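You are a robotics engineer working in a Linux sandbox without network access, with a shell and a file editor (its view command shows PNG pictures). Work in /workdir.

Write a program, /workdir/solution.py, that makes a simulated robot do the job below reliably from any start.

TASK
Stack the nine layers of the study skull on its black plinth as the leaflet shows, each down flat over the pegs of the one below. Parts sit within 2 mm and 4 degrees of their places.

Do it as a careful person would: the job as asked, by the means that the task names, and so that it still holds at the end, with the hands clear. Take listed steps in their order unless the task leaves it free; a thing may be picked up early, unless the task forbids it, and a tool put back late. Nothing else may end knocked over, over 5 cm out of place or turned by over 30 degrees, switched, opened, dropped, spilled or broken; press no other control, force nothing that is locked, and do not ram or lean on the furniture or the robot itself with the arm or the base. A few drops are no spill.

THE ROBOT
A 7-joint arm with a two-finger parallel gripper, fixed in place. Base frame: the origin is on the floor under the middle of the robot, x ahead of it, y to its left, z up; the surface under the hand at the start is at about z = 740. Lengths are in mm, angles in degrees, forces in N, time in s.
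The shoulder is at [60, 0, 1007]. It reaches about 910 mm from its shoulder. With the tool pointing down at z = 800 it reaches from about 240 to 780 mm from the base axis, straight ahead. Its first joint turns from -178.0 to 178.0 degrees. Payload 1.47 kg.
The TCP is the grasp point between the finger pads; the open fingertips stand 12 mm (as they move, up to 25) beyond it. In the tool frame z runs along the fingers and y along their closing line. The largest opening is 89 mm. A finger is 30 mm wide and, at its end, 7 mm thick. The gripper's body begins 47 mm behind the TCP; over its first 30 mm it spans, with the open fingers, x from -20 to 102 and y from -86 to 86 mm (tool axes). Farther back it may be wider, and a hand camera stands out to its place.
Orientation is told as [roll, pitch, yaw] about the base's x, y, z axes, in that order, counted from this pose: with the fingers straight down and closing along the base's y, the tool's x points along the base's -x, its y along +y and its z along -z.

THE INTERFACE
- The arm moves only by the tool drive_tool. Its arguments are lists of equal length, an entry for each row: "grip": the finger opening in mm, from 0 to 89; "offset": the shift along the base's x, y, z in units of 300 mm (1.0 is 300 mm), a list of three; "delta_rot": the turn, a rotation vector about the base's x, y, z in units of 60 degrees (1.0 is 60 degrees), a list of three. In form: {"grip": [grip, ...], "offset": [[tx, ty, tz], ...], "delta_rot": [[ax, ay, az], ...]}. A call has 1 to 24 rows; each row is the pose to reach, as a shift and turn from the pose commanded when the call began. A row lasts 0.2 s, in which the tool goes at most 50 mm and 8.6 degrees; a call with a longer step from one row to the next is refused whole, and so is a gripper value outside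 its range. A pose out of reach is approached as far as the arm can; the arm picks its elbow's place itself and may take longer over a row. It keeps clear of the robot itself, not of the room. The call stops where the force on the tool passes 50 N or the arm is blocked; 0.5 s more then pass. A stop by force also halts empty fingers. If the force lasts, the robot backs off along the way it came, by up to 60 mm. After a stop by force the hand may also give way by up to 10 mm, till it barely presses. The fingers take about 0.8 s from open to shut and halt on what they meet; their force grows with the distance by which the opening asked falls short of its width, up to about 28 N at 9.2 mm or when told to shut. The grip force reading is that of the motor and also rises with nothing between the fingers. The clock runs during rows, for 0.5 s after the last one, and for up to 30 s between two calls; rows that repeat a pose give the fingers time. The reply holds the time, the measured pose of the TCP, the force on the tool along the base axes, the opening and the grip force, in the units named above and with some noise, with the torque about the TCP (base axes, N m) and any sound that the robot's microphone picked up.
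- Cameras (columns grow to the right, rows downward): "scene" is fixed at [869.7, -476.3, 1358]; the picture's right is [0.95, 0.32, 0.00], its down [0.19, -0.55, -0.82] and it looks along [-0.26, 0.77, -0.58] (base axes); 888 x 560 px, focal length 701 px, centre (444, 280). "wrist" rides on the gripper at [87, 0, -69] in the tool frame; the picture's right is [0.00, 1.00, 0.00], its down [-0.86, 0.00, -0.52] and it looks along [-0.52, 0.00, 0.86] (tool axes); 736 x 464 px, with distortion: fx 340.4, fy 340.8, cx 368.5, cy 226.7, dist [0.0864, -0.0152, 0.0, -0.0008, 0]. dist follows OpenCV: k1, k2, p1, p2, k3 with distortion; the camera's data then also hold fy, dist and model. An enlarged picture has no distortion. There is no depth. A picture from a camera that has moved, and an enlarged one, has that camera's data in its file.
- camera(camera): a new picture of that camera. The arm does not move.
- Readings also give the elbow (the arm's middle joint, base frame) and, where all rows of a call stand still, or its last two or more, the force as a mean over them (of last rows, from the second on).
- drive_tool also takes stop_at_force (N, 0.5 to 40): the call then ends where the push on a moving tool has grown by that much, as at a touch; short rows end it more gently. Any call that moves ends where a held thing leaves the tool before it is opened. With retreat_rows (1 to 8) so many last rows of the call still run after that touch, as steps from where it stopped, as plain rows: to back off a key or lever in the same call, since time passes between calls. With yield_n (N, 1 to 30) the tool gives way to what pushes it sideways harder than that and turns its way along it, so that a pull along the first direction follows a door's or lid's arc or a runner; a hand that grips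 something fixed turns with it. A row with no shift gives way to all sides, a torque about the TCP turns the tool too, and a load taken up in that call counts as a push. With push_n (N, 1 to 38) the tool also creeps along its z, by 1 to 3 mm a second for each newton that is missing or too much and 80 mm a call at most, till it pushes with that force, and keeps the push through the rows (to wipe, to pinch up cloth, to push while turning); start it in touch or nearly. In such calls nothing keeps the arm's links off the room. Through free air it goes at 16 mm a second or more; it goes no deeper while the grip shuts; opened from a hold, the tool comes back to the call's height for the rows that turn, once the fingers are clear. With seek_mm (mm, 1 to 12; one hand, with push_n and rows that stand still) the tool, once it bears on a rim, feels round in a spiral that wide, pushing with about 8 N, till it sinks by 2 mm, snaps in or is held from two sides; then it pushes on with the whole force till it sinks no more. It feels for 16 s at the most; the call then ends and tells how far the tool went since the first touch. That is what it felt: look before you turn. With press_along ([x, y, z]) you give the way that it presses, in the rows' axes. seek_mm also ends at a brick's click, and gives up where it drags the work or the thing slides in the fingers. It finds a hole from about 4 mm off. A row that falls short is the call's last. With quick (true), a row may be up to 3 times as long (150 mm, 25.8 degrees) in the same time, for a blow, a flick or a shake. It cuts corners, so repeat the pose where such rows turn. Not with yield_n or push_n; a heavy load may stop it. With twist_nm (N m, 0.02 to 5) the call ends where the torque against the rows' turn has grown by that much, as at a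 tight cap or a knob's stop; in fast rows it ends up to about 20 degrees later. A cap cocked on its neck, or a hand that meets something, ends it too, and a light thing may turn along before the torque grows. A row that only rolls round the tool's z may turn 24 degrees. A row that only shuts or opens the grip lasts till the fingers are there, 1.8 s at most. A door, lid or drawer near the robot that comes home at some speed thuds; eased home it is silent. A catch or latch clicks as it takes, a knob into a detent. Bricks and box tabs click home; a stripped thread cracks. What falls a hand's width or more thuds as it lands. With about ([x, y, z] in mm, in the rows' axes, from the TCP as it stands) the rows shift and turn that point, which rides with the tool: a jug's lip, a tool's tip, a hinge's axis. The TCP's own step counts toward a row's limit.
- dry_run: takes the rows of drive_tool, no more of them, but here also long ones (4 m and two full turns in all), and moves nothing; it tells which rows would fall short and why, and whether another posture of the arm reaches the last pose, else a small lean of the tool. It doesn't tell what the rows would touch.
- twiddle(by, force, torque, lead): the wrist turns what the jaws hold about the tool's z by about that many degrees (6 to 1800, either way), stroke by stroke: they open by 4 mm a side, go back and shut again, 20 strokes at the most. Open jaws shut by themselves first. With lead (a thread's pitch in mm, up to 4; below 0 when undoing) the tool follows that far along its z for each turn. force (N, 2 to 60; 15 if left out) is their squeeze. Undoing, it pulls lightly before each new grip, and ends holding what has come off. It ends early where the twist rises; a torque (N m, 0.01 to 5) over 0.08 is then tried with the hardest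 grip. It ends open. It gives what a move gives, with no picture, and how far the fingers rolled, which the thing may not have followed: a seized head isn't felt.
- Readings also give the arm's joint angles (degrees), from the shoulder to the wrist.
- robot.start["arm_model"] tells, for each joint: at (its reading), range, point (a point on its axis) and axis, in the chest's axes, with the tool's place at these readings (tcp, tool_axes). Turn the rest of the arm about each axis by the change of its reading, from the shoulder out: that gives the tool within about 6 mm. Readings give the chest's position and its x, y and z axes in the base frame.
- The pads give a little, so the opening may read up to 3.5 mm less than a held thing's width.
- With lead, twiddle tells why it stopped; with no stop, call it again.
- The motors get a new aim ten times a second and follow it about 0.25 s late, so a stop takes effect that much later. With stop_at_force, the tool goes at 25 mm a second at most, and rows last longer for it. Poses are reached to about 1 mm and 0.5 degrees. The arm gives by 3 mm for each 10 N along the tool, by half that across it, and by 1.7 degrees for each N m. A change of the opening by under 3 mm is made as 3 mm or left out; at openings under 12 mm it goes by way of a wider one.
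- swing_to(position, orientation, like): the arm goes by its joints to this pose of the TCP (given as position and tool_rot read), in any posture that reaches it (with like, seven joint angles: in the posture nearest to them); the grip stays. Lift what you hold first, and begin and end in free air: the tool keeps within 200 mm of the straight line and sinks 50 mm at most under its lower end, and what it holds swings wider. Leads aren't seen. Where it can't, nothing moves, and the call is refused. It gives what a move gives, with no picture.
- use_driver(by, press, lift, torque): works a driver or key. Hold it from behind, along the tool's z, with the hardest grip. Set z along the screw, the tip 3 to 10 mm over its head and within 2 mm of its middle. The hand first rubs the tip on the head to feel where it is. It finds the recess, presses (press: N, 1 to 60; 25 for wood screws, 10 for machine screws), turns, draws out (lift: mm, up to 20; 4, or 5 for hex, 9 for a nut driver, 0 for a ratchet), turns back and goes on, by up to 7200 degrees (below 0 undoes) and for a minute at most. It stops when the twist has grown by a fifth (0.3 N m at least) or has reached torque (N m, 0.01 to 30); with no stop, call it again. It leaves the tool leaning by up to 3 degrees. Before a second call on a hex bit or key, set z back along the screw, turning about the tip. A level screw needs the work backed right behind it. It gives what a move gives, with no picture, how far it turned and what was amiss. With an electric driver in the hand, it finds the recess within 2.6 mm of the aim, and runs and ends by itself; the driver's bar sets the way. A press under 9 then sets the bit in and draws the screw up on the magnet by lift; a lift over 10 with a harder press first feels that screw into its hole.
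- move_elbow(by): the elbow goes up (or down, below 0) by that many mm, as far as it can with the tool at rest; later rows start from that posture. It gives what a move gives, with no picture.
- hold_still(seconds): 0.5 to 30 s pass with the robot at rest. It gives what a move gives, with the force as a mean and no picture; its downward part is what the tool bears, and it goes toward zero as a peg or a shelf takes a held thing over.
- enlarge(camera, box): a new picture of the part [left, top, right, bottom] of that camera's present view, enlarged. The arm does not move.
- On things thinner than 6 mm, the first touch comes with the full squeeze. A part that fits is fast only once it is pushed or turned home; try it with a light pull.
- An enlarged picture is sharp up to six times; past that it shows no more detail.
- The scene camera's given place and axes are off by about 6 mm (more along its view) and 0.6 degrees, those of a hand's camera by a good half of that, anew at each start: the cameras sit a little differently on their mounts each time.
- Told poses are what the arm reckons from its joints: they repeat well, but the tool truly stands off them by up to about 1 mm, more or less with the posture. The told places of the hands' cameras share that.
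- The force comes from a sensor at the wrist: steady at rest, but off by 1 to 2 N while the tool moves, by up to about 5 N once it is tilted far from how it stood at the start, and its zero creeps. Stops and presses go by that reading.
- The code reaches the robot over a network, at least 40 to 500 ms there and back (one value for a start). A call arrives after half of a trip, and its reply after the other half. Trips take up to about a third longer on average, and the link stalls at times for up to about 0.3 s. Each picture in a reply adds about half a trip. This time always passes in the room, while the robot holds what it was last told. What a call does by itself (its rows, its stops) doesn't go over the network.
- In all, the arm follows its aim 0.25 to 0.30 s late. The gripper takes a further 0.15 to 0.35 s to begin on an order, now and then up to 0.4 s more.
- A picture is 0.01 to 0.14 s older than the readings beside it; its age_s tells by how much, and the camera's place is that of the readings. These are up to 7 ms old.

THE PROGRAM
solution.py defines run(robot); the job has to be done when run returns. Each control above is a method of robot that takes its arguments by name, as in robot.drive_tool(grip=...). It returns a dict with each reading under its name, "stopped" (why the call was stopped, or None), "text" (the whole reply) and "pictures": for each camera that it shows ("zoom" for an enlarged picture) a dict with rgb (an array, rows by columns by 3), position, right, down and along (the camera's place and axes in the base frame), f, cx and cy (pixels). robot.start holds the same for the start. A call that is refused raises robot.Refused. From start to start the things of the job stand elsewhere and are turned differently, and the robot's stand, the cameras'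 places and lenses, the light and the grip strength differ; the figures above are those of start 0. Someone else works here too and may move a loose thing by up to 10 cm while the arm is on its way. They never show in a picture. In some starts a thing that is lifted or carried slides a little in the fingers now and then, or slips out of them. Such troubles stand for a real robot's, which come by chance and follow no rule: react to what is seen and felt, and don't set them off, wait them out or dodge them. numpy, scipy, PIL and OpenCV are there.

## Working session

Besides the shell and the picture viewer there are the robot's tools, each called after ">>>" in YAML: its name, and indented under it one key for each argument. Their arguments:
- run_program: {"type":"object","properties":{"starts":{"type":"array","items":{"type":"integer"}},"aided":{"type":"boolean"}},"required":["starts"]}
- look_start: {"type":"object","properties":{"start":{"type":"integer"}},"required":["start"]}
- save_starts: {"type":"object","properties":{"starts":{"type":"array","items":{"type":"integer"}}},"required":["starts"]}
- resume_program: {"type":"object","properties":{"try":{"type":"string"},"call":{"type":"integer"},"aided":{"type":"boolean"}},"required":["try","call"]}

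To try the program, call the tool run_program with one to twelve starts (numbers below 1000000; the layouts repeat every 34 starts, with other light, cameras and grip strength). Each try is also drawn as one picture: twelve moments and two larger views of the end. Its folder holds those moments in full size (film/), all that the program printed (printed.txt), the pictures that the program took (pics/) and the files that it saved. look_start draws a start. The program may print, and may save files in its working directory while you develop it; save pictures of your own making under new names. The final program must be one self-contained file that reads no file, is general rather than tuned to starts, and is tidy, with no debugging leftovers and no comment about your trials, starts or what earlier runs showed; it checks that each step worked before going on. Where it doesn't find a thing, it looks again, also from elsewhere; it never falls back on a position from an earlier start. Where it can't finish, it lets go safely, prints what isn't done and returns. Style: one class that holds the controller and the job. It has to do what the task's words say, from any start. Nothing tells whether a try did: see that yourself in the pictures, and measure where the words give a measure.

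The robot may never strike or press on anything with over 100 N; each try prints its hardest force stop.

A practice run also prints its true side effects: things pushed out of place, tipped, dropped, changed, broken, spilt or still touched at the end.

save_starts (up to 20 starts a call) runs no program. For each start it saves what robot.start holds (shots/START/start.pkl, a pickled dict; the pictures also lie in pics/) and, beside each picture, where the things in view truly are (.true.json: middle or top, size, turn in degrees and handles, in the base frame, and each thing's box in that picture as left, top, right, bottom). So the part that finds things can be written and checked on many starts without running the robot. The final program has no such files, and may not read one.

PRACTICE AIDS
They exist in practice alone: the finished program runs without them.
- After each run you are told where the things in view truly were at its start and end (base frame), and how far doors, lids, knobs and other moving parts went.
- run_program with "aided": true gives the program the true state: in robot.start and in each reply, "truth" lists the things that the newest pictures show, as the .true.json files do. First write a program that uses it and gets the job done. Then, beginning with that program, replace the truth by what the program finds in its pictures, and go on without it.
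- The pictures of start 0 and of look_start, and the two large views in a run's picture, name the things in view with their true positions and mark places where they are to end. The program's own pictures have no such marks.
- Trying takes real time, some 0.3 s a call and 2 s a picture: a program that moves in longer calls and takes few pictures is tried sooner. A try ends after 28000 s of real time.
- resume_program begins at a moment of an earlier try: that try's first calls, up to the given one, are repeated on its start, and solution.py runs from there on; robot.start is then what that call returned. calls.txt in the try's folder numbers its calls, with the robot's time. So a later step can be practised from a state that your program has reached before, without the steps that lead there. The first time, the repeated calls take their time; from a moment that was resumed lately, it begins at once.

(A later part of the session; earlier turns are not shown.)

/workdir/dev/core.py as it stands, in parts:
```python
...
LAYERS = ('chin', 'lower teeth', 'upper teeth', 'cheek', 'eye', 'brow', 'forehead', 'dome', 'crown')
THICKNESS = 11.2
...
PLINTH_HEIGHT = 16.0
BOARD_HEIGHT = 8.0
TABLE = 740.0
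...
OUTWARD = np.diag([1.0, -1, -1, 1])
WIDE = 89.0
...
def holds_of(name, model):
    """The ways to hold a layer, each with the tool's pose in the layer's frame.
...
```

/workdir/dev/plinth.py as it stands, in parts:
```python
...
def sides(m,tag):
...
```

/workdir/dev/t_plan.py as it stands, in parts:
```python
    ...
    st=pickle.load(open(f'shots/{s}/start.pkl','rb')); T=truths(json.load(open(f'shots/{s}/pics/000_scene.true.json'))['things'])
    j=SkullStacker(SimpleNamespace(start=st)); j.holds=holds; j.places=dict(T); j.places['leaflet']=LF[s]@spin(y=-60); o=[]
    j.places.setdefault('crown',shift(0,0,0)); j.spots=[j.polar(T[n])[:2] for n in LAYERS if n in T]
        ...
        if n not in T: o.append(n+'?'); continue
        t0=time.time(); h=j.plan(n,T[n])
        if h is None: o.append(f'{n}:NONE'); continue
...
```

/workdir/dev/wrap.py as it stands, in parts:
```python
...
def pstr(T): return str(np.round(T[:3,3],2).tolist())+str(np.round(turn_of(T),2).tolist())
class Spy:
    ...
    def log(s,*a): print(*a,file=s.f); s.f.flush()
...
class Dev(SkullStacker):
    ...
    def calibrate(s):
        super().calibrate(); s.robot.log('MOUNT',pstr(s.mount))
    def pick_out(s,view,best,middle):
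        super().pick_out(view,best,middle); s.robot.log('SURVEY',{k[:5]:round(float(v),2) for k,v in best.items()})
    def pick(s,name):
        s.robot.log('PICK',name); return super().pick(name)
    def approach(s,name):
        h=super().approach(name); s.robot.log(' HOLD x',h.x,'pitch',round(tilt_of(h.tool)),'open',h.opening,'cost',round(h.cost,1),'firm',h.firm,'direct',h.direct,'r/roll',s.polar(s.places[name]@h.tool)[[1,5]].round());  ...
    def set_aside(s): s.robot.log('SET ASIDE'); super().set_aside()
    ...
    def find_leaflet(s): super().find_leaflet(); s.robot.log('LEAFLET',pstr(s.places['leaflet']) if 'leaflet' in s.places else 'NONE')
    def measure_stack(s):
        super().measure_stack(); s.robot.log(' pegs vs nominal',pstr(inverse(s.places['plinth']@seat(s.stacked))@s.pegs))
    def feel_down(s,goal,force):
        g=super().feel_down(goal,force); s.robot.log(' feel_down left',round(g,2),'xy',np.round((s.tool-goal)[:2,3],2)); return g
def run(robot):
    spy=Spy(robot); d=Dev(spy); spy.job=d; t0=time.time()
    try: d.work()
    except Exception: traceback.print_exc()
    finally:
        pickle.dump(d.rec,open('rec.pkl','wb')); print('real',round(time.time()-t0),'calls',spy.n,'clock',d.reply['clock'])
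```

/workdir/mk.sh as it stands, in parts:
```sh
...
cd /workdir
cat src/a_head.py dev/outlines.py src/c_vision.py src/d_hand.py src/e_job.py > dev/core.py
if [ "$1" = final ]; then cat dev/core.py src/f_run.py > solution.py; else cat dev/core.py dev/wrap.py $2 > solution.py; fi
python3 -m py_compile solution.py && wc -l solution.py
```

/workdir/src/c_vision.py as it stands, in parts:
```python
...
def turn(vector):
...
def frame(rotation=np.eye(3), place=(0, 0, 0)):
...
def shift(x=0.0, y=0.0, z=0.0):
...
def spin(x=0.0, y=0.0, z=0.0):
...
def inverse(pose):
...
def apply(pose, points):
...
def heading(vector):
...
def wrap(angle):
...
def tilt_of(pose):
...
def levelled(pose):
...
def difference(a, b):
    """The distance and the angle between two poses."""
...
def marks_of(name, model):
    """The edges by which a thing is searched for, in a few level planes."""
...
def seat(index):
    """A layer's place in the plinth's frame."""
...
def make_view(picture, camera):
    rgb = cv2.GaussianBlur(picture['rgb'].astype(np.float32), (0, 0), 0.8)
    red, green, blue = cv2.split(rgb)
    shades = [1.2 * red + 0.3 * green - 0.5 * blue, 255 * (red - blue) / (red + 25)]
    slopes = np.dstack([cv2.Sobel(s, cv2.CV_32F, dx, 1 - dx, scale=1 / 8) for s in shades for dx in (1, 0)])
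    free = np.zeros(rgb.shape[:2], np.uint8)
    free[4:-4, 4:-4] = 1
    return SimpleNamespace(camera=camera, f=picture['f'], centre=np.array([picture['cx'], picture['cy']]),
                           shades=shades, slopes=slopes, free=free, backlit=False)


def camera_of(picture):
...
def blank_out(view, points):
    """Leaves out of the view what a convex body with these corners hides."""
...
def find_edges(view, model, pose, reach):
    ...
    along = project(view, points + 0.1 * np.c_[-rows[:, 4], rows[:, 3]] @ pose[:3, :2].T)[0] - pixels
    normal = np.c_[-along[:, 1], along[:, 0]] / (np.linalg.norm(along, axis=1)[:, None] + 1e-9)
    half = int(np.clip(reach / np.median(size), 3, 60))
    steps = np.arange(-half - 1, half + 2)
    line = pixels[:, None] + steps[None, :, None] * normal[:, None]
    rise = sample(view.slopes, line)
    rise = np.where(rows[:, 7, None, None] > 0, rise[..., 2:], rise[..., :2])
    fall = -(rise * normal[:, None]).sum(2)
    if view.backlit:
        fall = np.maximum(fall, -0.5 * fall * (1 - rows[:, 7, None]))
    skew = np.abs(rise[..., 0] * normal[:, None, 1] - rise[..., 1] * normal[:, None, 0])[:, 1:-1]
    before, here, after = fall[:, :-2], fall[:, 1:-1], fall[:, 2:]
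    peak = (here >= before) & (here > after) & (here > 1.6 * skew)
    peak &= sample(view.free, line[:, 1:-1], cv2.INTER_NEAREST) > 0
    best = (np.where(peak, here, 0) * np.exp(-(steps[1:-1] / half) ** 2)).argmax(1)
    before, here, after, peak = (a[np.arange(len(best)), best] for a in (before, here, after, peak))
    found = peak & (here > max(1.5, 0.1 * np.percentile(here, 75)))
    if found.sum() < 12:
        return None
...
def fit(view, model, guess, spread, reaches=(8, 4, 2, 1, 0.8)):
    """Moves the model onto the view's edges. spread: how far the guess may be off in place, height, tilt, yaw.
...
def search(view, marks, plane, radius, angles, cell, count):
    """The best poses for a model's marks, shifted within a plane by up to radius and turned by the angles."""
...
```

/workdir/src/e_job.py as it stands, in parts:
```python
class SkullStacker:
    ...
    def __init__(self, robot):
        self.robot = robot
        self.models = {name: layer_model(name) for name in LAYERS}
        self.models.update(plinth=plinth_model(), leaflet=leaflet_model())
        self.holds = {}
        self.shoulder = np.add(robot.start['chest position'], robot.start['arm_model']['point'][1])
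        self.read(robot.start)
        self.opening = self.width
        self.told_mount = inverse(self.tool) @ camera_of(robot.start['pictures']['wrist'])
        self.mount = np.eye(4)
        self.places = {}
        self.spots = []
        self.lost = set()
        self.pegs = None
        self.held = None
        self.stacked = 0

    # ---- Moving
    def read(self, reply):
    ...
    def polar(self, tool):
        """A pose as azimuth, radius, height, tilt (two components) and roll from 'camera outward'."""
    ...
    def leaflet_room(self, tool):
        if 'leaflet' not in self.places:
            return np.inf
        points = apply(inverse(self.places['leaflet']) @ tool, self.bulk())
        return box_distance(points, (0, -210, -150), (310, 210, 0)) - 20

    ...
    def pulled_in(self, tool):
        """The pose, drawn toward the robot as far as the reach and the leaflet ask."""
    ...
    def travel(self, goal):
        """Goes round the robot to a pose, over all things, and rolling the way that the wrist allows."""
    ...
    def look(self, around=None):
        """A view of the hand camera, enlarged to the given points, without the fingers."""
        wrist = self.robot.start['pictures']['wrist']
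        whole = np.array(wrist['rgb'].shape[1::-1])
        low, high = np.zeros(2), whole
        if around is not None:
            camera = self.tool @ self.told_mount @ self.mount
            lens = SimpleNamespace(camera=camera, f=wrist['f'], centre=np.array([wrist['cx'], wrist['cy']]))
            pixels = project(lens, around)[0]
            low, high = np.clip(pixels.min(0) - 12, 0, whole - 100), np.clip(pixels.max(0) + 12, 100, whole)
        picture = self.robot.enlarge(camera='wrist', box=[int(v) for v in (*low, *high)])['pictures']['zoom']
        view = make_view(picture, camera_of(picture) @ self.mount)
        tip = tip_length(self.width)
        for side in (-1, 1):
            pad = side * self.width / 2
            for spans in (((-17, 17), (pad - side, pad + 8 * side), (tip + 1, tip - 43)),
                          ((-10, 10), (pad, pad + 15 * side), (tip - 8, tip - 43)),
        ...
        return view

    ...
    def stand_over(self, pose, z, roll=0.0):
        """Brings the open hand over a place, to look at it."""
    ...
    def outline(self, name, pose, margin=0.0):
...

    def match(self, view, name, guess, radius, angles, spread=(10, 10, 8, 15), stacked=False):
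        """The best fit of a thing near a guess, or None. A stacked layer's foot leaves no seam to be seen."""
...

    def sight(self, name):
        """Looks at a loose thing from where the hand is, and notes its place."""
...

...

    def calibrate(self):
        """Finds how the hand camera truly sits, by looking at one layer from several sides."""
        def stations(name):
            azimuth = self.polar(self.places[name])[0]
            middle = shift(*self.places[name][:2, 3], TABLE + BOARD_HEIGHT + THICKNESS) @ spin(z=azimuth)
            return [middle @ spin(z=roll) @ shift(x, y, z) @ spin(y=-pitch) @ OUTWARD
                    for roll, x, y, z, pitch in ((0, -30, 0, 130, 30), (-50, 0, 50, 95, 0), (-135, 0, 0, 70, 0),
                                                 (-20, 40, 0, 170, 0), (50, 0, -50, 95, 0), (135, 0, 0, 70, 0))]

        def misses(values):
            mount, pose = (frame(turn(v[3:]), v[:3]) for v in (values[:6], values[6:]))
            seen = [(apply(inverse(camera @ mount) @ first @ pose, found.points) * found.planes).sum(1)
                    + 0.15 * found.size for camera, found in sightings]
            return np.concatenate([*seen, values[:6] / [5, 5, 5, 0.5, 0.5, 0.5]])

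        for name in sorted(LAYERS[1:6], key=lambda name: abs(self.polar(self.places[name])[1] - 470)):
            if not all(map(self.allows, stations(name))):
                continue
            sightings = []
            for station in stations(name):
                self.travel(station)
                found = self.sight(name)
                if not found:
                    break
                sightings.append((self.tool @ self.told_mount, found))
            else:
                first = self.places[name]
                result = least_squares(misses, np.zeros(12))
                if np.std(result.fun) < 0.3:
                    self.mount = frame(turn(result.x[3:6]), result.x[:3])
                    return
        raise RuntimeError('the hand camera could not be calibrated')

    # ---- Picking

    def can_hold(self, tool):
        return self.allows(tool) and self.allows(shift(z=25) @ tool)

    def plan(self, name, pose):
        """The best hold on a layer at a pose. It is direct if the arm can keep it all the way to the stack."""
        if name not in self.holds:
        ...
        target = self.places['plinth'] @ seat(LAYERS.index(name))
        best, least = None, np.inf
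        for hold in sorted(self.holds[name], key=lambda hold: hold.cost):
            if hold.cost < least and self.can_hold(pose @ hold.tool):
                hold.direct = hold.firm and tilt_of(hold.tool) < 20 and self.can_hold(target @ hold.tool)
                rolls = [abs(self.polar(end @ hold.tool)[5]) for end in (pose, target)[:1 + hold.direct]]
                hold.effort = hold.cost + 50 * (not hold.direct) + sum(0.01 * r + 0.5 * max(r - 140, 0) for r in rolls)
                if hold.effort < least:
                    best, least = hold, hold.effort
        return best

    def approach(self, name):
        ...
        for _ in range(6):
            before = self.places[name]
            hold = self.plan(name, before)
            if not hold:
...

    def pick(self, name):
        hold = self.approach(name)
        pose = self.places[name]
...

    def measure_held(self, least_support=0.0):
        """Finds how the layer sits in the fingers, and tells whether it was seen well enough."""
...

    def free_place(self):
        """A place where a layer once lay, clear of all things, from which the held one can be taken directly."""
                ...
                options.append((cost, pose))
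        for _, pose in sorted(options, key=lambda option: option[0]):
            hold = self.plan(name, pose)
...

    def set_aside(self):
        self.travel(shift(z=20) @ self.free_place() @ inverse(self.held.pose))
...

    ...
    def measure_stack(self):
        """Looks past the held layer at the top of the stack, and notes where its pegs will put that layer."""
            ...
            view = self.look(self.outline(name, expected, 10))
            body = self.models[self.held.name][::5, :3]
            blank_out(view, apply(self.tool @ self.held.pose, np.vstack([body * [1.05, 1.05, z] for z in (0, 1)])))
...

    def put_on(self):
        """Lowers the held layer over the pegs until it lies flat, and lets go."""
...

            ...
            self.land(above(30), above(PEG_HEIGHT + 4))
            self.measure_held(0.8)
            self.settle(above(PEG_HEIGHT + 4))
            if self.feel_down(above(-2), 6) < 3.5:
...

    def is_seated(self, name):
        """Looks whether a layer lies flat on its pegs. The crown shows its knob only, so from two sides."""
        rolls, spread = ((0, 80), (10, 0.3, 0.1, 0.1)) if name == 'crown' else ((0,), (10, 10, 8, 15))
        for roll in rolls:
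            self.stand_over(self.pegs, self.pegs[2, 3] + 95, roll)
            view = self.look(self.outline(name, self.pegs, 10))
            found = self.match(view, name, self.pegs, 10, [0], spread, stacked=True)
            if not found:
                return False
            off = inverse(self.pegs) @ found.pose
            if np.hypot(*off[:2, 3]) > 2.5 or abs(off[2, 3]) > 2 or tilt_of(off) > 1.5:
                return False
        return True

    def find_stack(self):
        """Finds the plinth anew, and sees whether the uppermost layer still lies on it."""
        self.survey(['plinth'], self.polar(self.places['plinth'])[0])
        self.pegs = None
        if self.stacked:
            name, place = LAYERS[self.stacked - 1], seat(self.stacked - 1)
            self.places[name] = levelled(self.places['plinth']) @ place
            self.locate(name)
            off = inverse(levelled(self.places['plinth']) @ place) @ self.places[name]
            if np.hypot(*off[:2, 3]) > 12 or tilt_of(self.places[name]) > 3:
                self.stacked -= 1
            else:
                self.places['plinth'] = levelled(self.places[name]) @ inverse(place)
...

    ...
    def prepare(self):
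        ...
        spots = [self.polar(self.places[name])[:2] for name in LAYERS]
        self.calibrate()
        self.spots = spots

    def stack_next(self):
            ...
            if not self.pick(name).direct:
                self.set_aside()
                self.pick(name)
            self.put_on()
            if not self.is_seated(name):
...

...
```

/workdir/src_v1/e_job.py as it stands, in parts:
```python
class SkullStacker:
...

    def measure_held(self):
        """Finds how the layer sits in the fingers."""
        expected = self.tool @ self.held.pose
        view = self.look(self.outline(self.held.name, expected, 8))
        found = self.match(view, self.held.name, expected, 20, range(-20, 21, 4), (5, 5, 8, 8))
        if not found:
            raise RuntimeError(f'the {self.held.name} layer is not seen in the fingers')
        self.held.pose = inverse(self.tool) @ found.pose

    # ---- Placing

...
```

```bash
cd /workdir && python3 - <<'E'
p='src/c_vision.py'; s=open(p).read()
s=s.replace(", backlit=False)",")").replace("""    if view.backlit:
        fall = np.maximum(fall, -0.5 * fall * (1 - rows[:, 7, None]))
""","")
open(p,'w').write(s)
p='src/e_job.py'; s=open(p).read()
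def rep(a,b,n=1):
    global s
    assert s.count(a)==n,(a,s.count(a)); s=s.replace(a,b)
def between(a,b,new):
    global s
    i=s.index(a); j=s.index(b,i); s=s[:i]+new+s[j:]
rep("""        self.told_mount = inverse(self.tool) @ camera_of(robot.start['pictures']['wrist'])
        self.mount = np.eye(4)
""","""        self.camera = inverse(self.tool) @ camera_of(robot.start['pictures']['wrist'])
        self.mount_error = np.eye(4)
""")
rep("        self.pegs = None\n        self.held = None\n","        self.pegs = None\n        self.offset = np.eye(4)\n        self.held = None\n")
rep("camera = self.tool @ self.told_mount @ self.mount\n","camera = self.tool @ self.mount_error @ self.camera\n")
rep("make_view(picture, camera_of(picture) @ self.mount)","make_view(picture, self.tool @ self.mount_error @ inverse(self.tool) @ camera_of(picture))")
rep("(310, 210, 0)) - 20","(310, 210, 0)) - 15")
between("    def match(","    def sight(",'''    def hide(self, view, name, pose):
        """Leaves out of the view what a layer covers."""
        body = self.models[name][::5, :3]
        blank_out(view, apply(pose, np.vstack([body * [1.05, 1.05, z] for z in (0, 1)])))

    def match(self, view, name, guess, radius, angles, spread=(10, 10, 8, 15), footless=False):
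        """The best fit of a thing near a guess, or None. The foot is left out where it shows no clear edge."""
        model = self.models[name]
        if footless:
            model = model[model[:, 2] > (-1 if name == 'plinth' else 1)]
        guesses = [guess] + search(view, marks_of(name, model), guess, radius, angles, 1.5, 2)
        if name == 'crown' and len(angles) > 50:
            guesses += [pose @ shift(-7) @ spin(z=180) for pose in guesses]
        best = max((fit(view, model, pose, spread) for pose in guesses), key=lambda f: f.support * f.score)
        return best if best.support > (0.5 if self.held else 0.6) and best.score > 0.15 else None

''')
between("    def calibrate(","    # ---- Picking",'''    def calibrate(self):
        """Finds how the hand camera truly sits, but for its height, by looking at one layer from several sides."""
        def stations(name):
            azimuth = self.polar(self.places[name])[0]
            middle = shift(*self.places[name][:2, 3], TABLE + BOARD_HEIGHT + THICKNESS) @ spin(z=azimuth)
            return [middle @ spin(z=roll) @ shift(x, y, z) @ OUTWARD for roll, x, y, z in (
                (-20, 40, 0, 170), (-50, 0, 50, 95), (-135, 0, 0, 70), (50, 0, -50, 95), (135, 0, 0, 70))]

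        def misses(values):
            error, pose = (frame(turn(v[3:]), v[:3]) for v in (values[:6], values[6:]))
            seen = [(apply(inverse(tool @ error @ self.camera) @ last @ pose, found.points) * found.planes).sum(1)
                    + 0.15 * found.size for tool, found in sightings]
            return np.concatenate([*seen, values[:6] / [5, 5, 0.01, 0.5, 0.5, 0.5]])

        for name in sorted(LAYERS[1:6], key=lambda name: abs(self.polar(self.places[name])[1] - 470)):
            if not all(map(self.allows, stations(name))):
                continue
            sightings = []
            for station in stations(name):
                self.travel(station)
                found = self.sight(name)
                if not found:
                    break
                sightings.append((self.tool, found))
            else:
                last = self.places[name]
                result = least_squares(misses, np.zeros(12))
                if np.std(result.fun) < 0.3:
                    self.mount_error = frame(turn(result.x[3:6]), result.x[:3])
                    return
        raise RuntimeError('the hand camera could not be calibrated')

    def view_plinth(self):
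        """A view from over one end of the plinth, where none of its sides shows."""
        plinth = levelled(self.places['plinth'])
        ends = [plinth @ spin(z=yaw) @ shift(5, 0, self.stacked * THICKNESS + 130) @ spin(y=-10) @ OUTWARD
                for yaw in (0, 180)]
        self.opening = WIDE
        self.travel(self.pulled_in(min(ends, key=lambda end: abs(self.polar(end)[5]))))
        return self.look(np.vstack([self.outline('plinth', plinth, 8),
                                    self.outline(LAYERS[self.stacked], plinth @ seat(self.stacked), 8)]))

    def calibrate_height(self):
        """Sets the hand camera's height on the tool by the plinth, whose top is at a known height."""
        found = self.match(self.view_plinth(), 'plinth', levelled(self.places['plinth']), 30, range(-10, 11, 5),
                           footless=True)
        if not found:
            raise RuntimeError('the plinth is not where it was')
        excess = found.pose[2, 3] - TABLE - PLINTH_HEIGHT
        self.mount_error = shift(z=excess) @ self.mount_error
        self.places['plinth'] = shift(z=-excess) @ levelled(found.pose)

''')
between("    def plan(","            before = self.places[name]",'''    def plan(self, name, pose, direct_only):
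        """The best hold on a layer at a pose. It is direct if the arm can keep it all the way to the stack."""
        if name not in self.holds:
            self.holds[name] = holds_of(name, self.models[name])
        target = self.places['plinth'] @ seat(LAYERS.index(name))
        best, least = None, np.inf
        for hold in sorted(self.holds[name], key=lambda hold: hold.cost):
            if hold.cost < least and (hold.firm or not direct_only) and self.can_hold(pose @ hold.tool):
                upright = tilt_of(hold.tool) < 20
                hold.direct = hold.firm and (upright or direct_only) and self.can_hold(target @ hold.tool)
                rolls = [abs(self.polar(end @ hold.tool)[5]) for end in (pose, target)[:1 + hold.direct]]
                hold.effort = hold.cost + 50 * (not hold.direct) + sum(0.01 * r + 0.5 * max(r - 140, 0) for r in rolls)
                if hold.effort < least and (hold.direct or not direct_only):
                    best, least = hold, hold.effort
        return best

    def approach(self, name, direct_only):
        """Brings the fingers over a layer, looking at it again till it lies where it was last seen."""
        for _ in range(6):
''')
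rep("hold = self.plan(name, before)","hold = self.plan(name, before, direct_only)")
rep("""    def pick(self, name):
        hold = self.approach(name)""","""    def pick(self, name, direct_only=False):
        hold = self.approach(name, direct_only)""")
between("    def measure_held(","    def free_place(",'''    def measure_held(self):
        """Finds how the layer sits in the fingers, and tells whether it was seen."""
        expected = self.tool @ self.held.pose
        view = self.look(self.outline(self.held.name, expected, 8))
        found = self.match(view, self.held.name, expected, 20, range(-20, 21, 4), (5, 5, 8, 8))
        if found:
            self.held.pose = inverse(self.tool) @ found.pose
        return bool(found)

''')
between("        for _, pose in sorted(options","    def set_aside(",'''        best, least = None, np.inf
        for cost, pose in sorted(options, key=lambda option: option[0])[:40]:
            hold = cost < least and self.plan(name, pose, True)
            if hold and cost + 5 * hold.effort < least:
                best, least = pose, cost + 5 * hold.effort
        if best is None:
            raise RuntimeError(f'there is no free place for the {name} layer')
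        return best

''')
between("            body = self.models[self.held.name][::5, :3]","    def put_on(",'''            self.hide(view, self.held.name, self.tool @ self.held.pose)
            spread = (10, 3, 0.2, 10) if self.stacked else (10, 0.02, 0.02, 10)
            found = self.match(view, name, expected, 30, range(-20, 21, 4), spread, footless=True)
            if not found:
                break
            self.places['plinth'] = levelled(found.pose) @ inverse(place)
            distance, angle = difference(expected, found.pose)
            if distance < 15 and angle < 8:
                self.pegs = self.places['plinth'] @ seat(self.stacked)
                return
        self.lost.add('plinth')
        raise RuntimeError('the stack is not where it was')

    def aim(self):
        """The place over the pegs that makes up, within their play, for the offset of the layer below."""
        back = -self.offset[:2, 3] * 0.6 / max(np.hypot(*self.offset[:2, 3]), 0.6)
        return self.pegs @ shift(*back) @ spin(z=-np.clip(heading(self.offset[:3, 0]), -0.6, 0.6))

''')
rep("""            self.measure_held(0.8)
""","""            if self.held.name != 'crown':
                self.measure_held()
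""")
between("    def is_seated(","    def find_stack(",'''    def is_seated(self, name):
        """Looks whether a layer lies flat on its pegs, and notes its offset from its place on the plinth."""
        if name == 'crown':
            return all(self.knob_in_place(roll) for roll in (0, 80))
        view = self.view_plinth()
        found = self.match(view, name, self.pegs, 10, [0], footless=True)
        if not found:
            return False
        off = inverse(self.pegs) @ found.pose
        if np.hypot(*off[:2, 3]) > 3.5 or abs(off[2, 3]) > 2.5 or tilt_of(off) > 1.5:
            return False
        implied = found.pose @ inverse(seat(self.stacked))
        for index in range(self.stacked + 1):
            self.hide(view, LAYERS[index], implied @ seat(index))
        plinth = self.match(view, 'plinth', implied, 5, [0], (3, 0.02, 0.02, 3), footless=True)
        self.offset = inverse(plinth.pose @ seat(self.stacked)) @ found.pose if plinth else np.eye(4)
        return True

    def knob_in_place(self, roll):
        """Of a seated crown only the knob stands out; seen from two sides, it tells place and height."""
        self.stand_over(self.pegs, self.pegs[2, 3] + 95, roll)
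        view = self.look(self.outline('crown', self.pegs, 10))
        found = self.match(view, 'crown', self.aim(), 10, [0], (10, 0.02, 0.02, 0.02), footless=True)
        return bool(found) and difference(self.aim(), found.pose)[0] < 2.8

''')
rep("        self.calibrate()\n","        self.calibrate()\n        self.calibrate_height()\n")
rep("""                self.set_aside()
                self.pick(name)
""","""                self.set_aside()
                self.pick(name, direct_only=True)
""")
open(p,'w').write(s)

p='dev/wrap.py'; s=open(p).read()
rep("pstr(s.mount))","pstr(s.mount_error))\n    def calibrate_height(s):\n        super().calibrate_height(); s.robot.log('MOUNT',pstr(s.mount_error))")
rep("""    def pick(s,name):
        s.robot.log('PICK',name); return super().pick(name)""","""    def pick(s,name,**k):
        s.robot.log('PICK',name); return super().pick(name,**k)""")
rep("def approach(s,name):\n        h=super().approach(name)","def approach(s,name,d):\n        h=super().approach(name,d)")
rep("""    def measure_stack(s):
        super().measure_stack(); s.robot.log(' pegs vs nominal',pstr(inverse(s.places['plinth']@seat(s.stacked))@s.pegs))
""","""    def is_seated(s,name):
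        r=super().is_seated(name); s.robot.log(' SEATED',name,r,pstr(s.offset)); s.offs.append(s.offset[:2,3].round(1).tolist()); return r
    offs=[]
""")
rep("'clock',d.reply['clock'])","'clock',d.reply['clock'],'offsets',d.offs[:-1])")
open(p,'w').write(s)
p='dev/t_plan.py'; s=open(p).read()
rep("j.plan(n,T[n])","j.plan(n,T[n],False)")
rep("LF[s]@spin(y=-60)","LF[s]@shift(float(sys.argv[1]))@spin(y=-60)")
open(p,'w').write(s)
E
./mk.sh && python3 dev/t_plan.py -25 | cut -c1-230
```

```text
1120 solution.py
0 ['lower teeth:p8 c15 roll-13,19', 'upper teeth:RELAY bar p36 roll35 to r620 d198 turn5 0.7s', 'cheek:p16 c16 roll28,19']
1 ['upper teeth:RELAY bar p36 roll40 to r635 d199 turn21 0.2s', 'cheek:p8 c11 roll13,13']
2 ['upper teeth:RELAY bar p8 roll-6 to r558 d230 turn143 0.3s', 'forehead:p16 c16 roll-39,-19']
3 []
4 ['upper teeth:p16 c16 roll40,-18']
5 ['lower teeth:RELAY bar p8 roll-2 to r635 d0 turn62 0.2s', 'upper teeth:RELAY bar p36 roll-9 to r588 d250 turn97 0.2s', 'cheek:RELAY bar p8 roll30 to r588 d170 turn21 0.2s']
6 []
7 ['lower teeth:RELAY PEG p0 roll-149 to r499 d382 turn36 0.1s', 'upper teeth:RELAY PEG p24 roll1 to r499 d243 turn43 0.1s']
8 []
9 ['lower teeth:RELAY bar p24 roll16 to r534 d409 turn0 0.1s', 'upper teeth:p8 c12 roll-21,-71']
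10 ['lower teeth:RELAY bar p24 roll-7 to r435 d414 turn8 0.1s']
11 []
12 ['upper teeth:RELAY bar p24 roll-44 to r510 d468 turn7 0.1s']
13 ['upper teeth:p16 c21 roll31,-143']
14 ['lower teeth:RELAY PEG p0 roll149 to r497 d400 turn38 0.1s']
15 ['lower teeth:RELAY bar p8 roll-6 to r556 d408 turn3 0.1s', 'upper teeth:RELAY bar p30 roll54 to r556 d245 turn20 0.1s']
16 ['upper teeth:p8 c10 roll34,-77']
17 ['upper teeth:p8 c10 roll23,110']
18 ['upper teeth:p16 c16 roll-68,-12', 'cheek:p8 c8 roll5,-12', 'forehead:p16 c16 roll-32,-12']
19 ['lower teeth:RELAY bar p24 roll15 to r588 d411 turn6 0.1s', 'upper teeth:RELAY PEG p30 roll9 to r588 d235 turn7 0.1s', 'eye:RELAY bar p0 roll1 to r444 d0 turn59 0.2s']
20 ['lower teeth:p8 c15 roll-3,21', 'upper teeth:RELAY bar p30 roll51 to r530 d273 turn23 0.2s']
21 ['upper teeth:RELAY PEG p30 roll-4 to r566 d259 turn16 0.1s', 'eye:p0 c9 roll-7,-168']
22 ['lower teeth:RELAY bar p0 roll5 to r525 d0 turn54 0.1s', 'upper teeth:RELAY bar p16 roll49 to r564 d198 turn6 0.1s', 'eye:RELAY bar p0 roll9 to r328 d0 turn69 0.3s']
23 ['lower teeth:p8 c15 roll-33,10', 'forehead:RELAY bar p0 roll5 to r612 d0 turn55 0.2s']
24 ['lower teeth:RELAY bar p24 roll-15 to r565 d428 turn8 0.1s', 'upper teeth:RELAY bar p24 roll24 to r565 d248 turn37 0.1s']
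25 []
26 ['lower teeth:p8 c15 roll-13,14', 'upper teeth:p16 c16 roll-57,14']
27 ['upper teeth:RELAY bar p24 roll35 to r594 d198 turn5 0.2s', 'crown?']
28 ['upper teeth:p8 c10 roll36,5']
29 []
30 ['upper teeth:RELAY PEG p24 roll-0 to r563 d493 turn4 0.2s']
31 ['upper teeth:RELAY bar p36 roll54 to r619 d199 turn4 0.1s']
32 ['upper teeth:RELAY PEG p24 roll6 to r498 d516 turn0 0.1s']
33 ['forehead:RELAY PEG p24 roll6 to r632 d170 turn11 0.1s']
```

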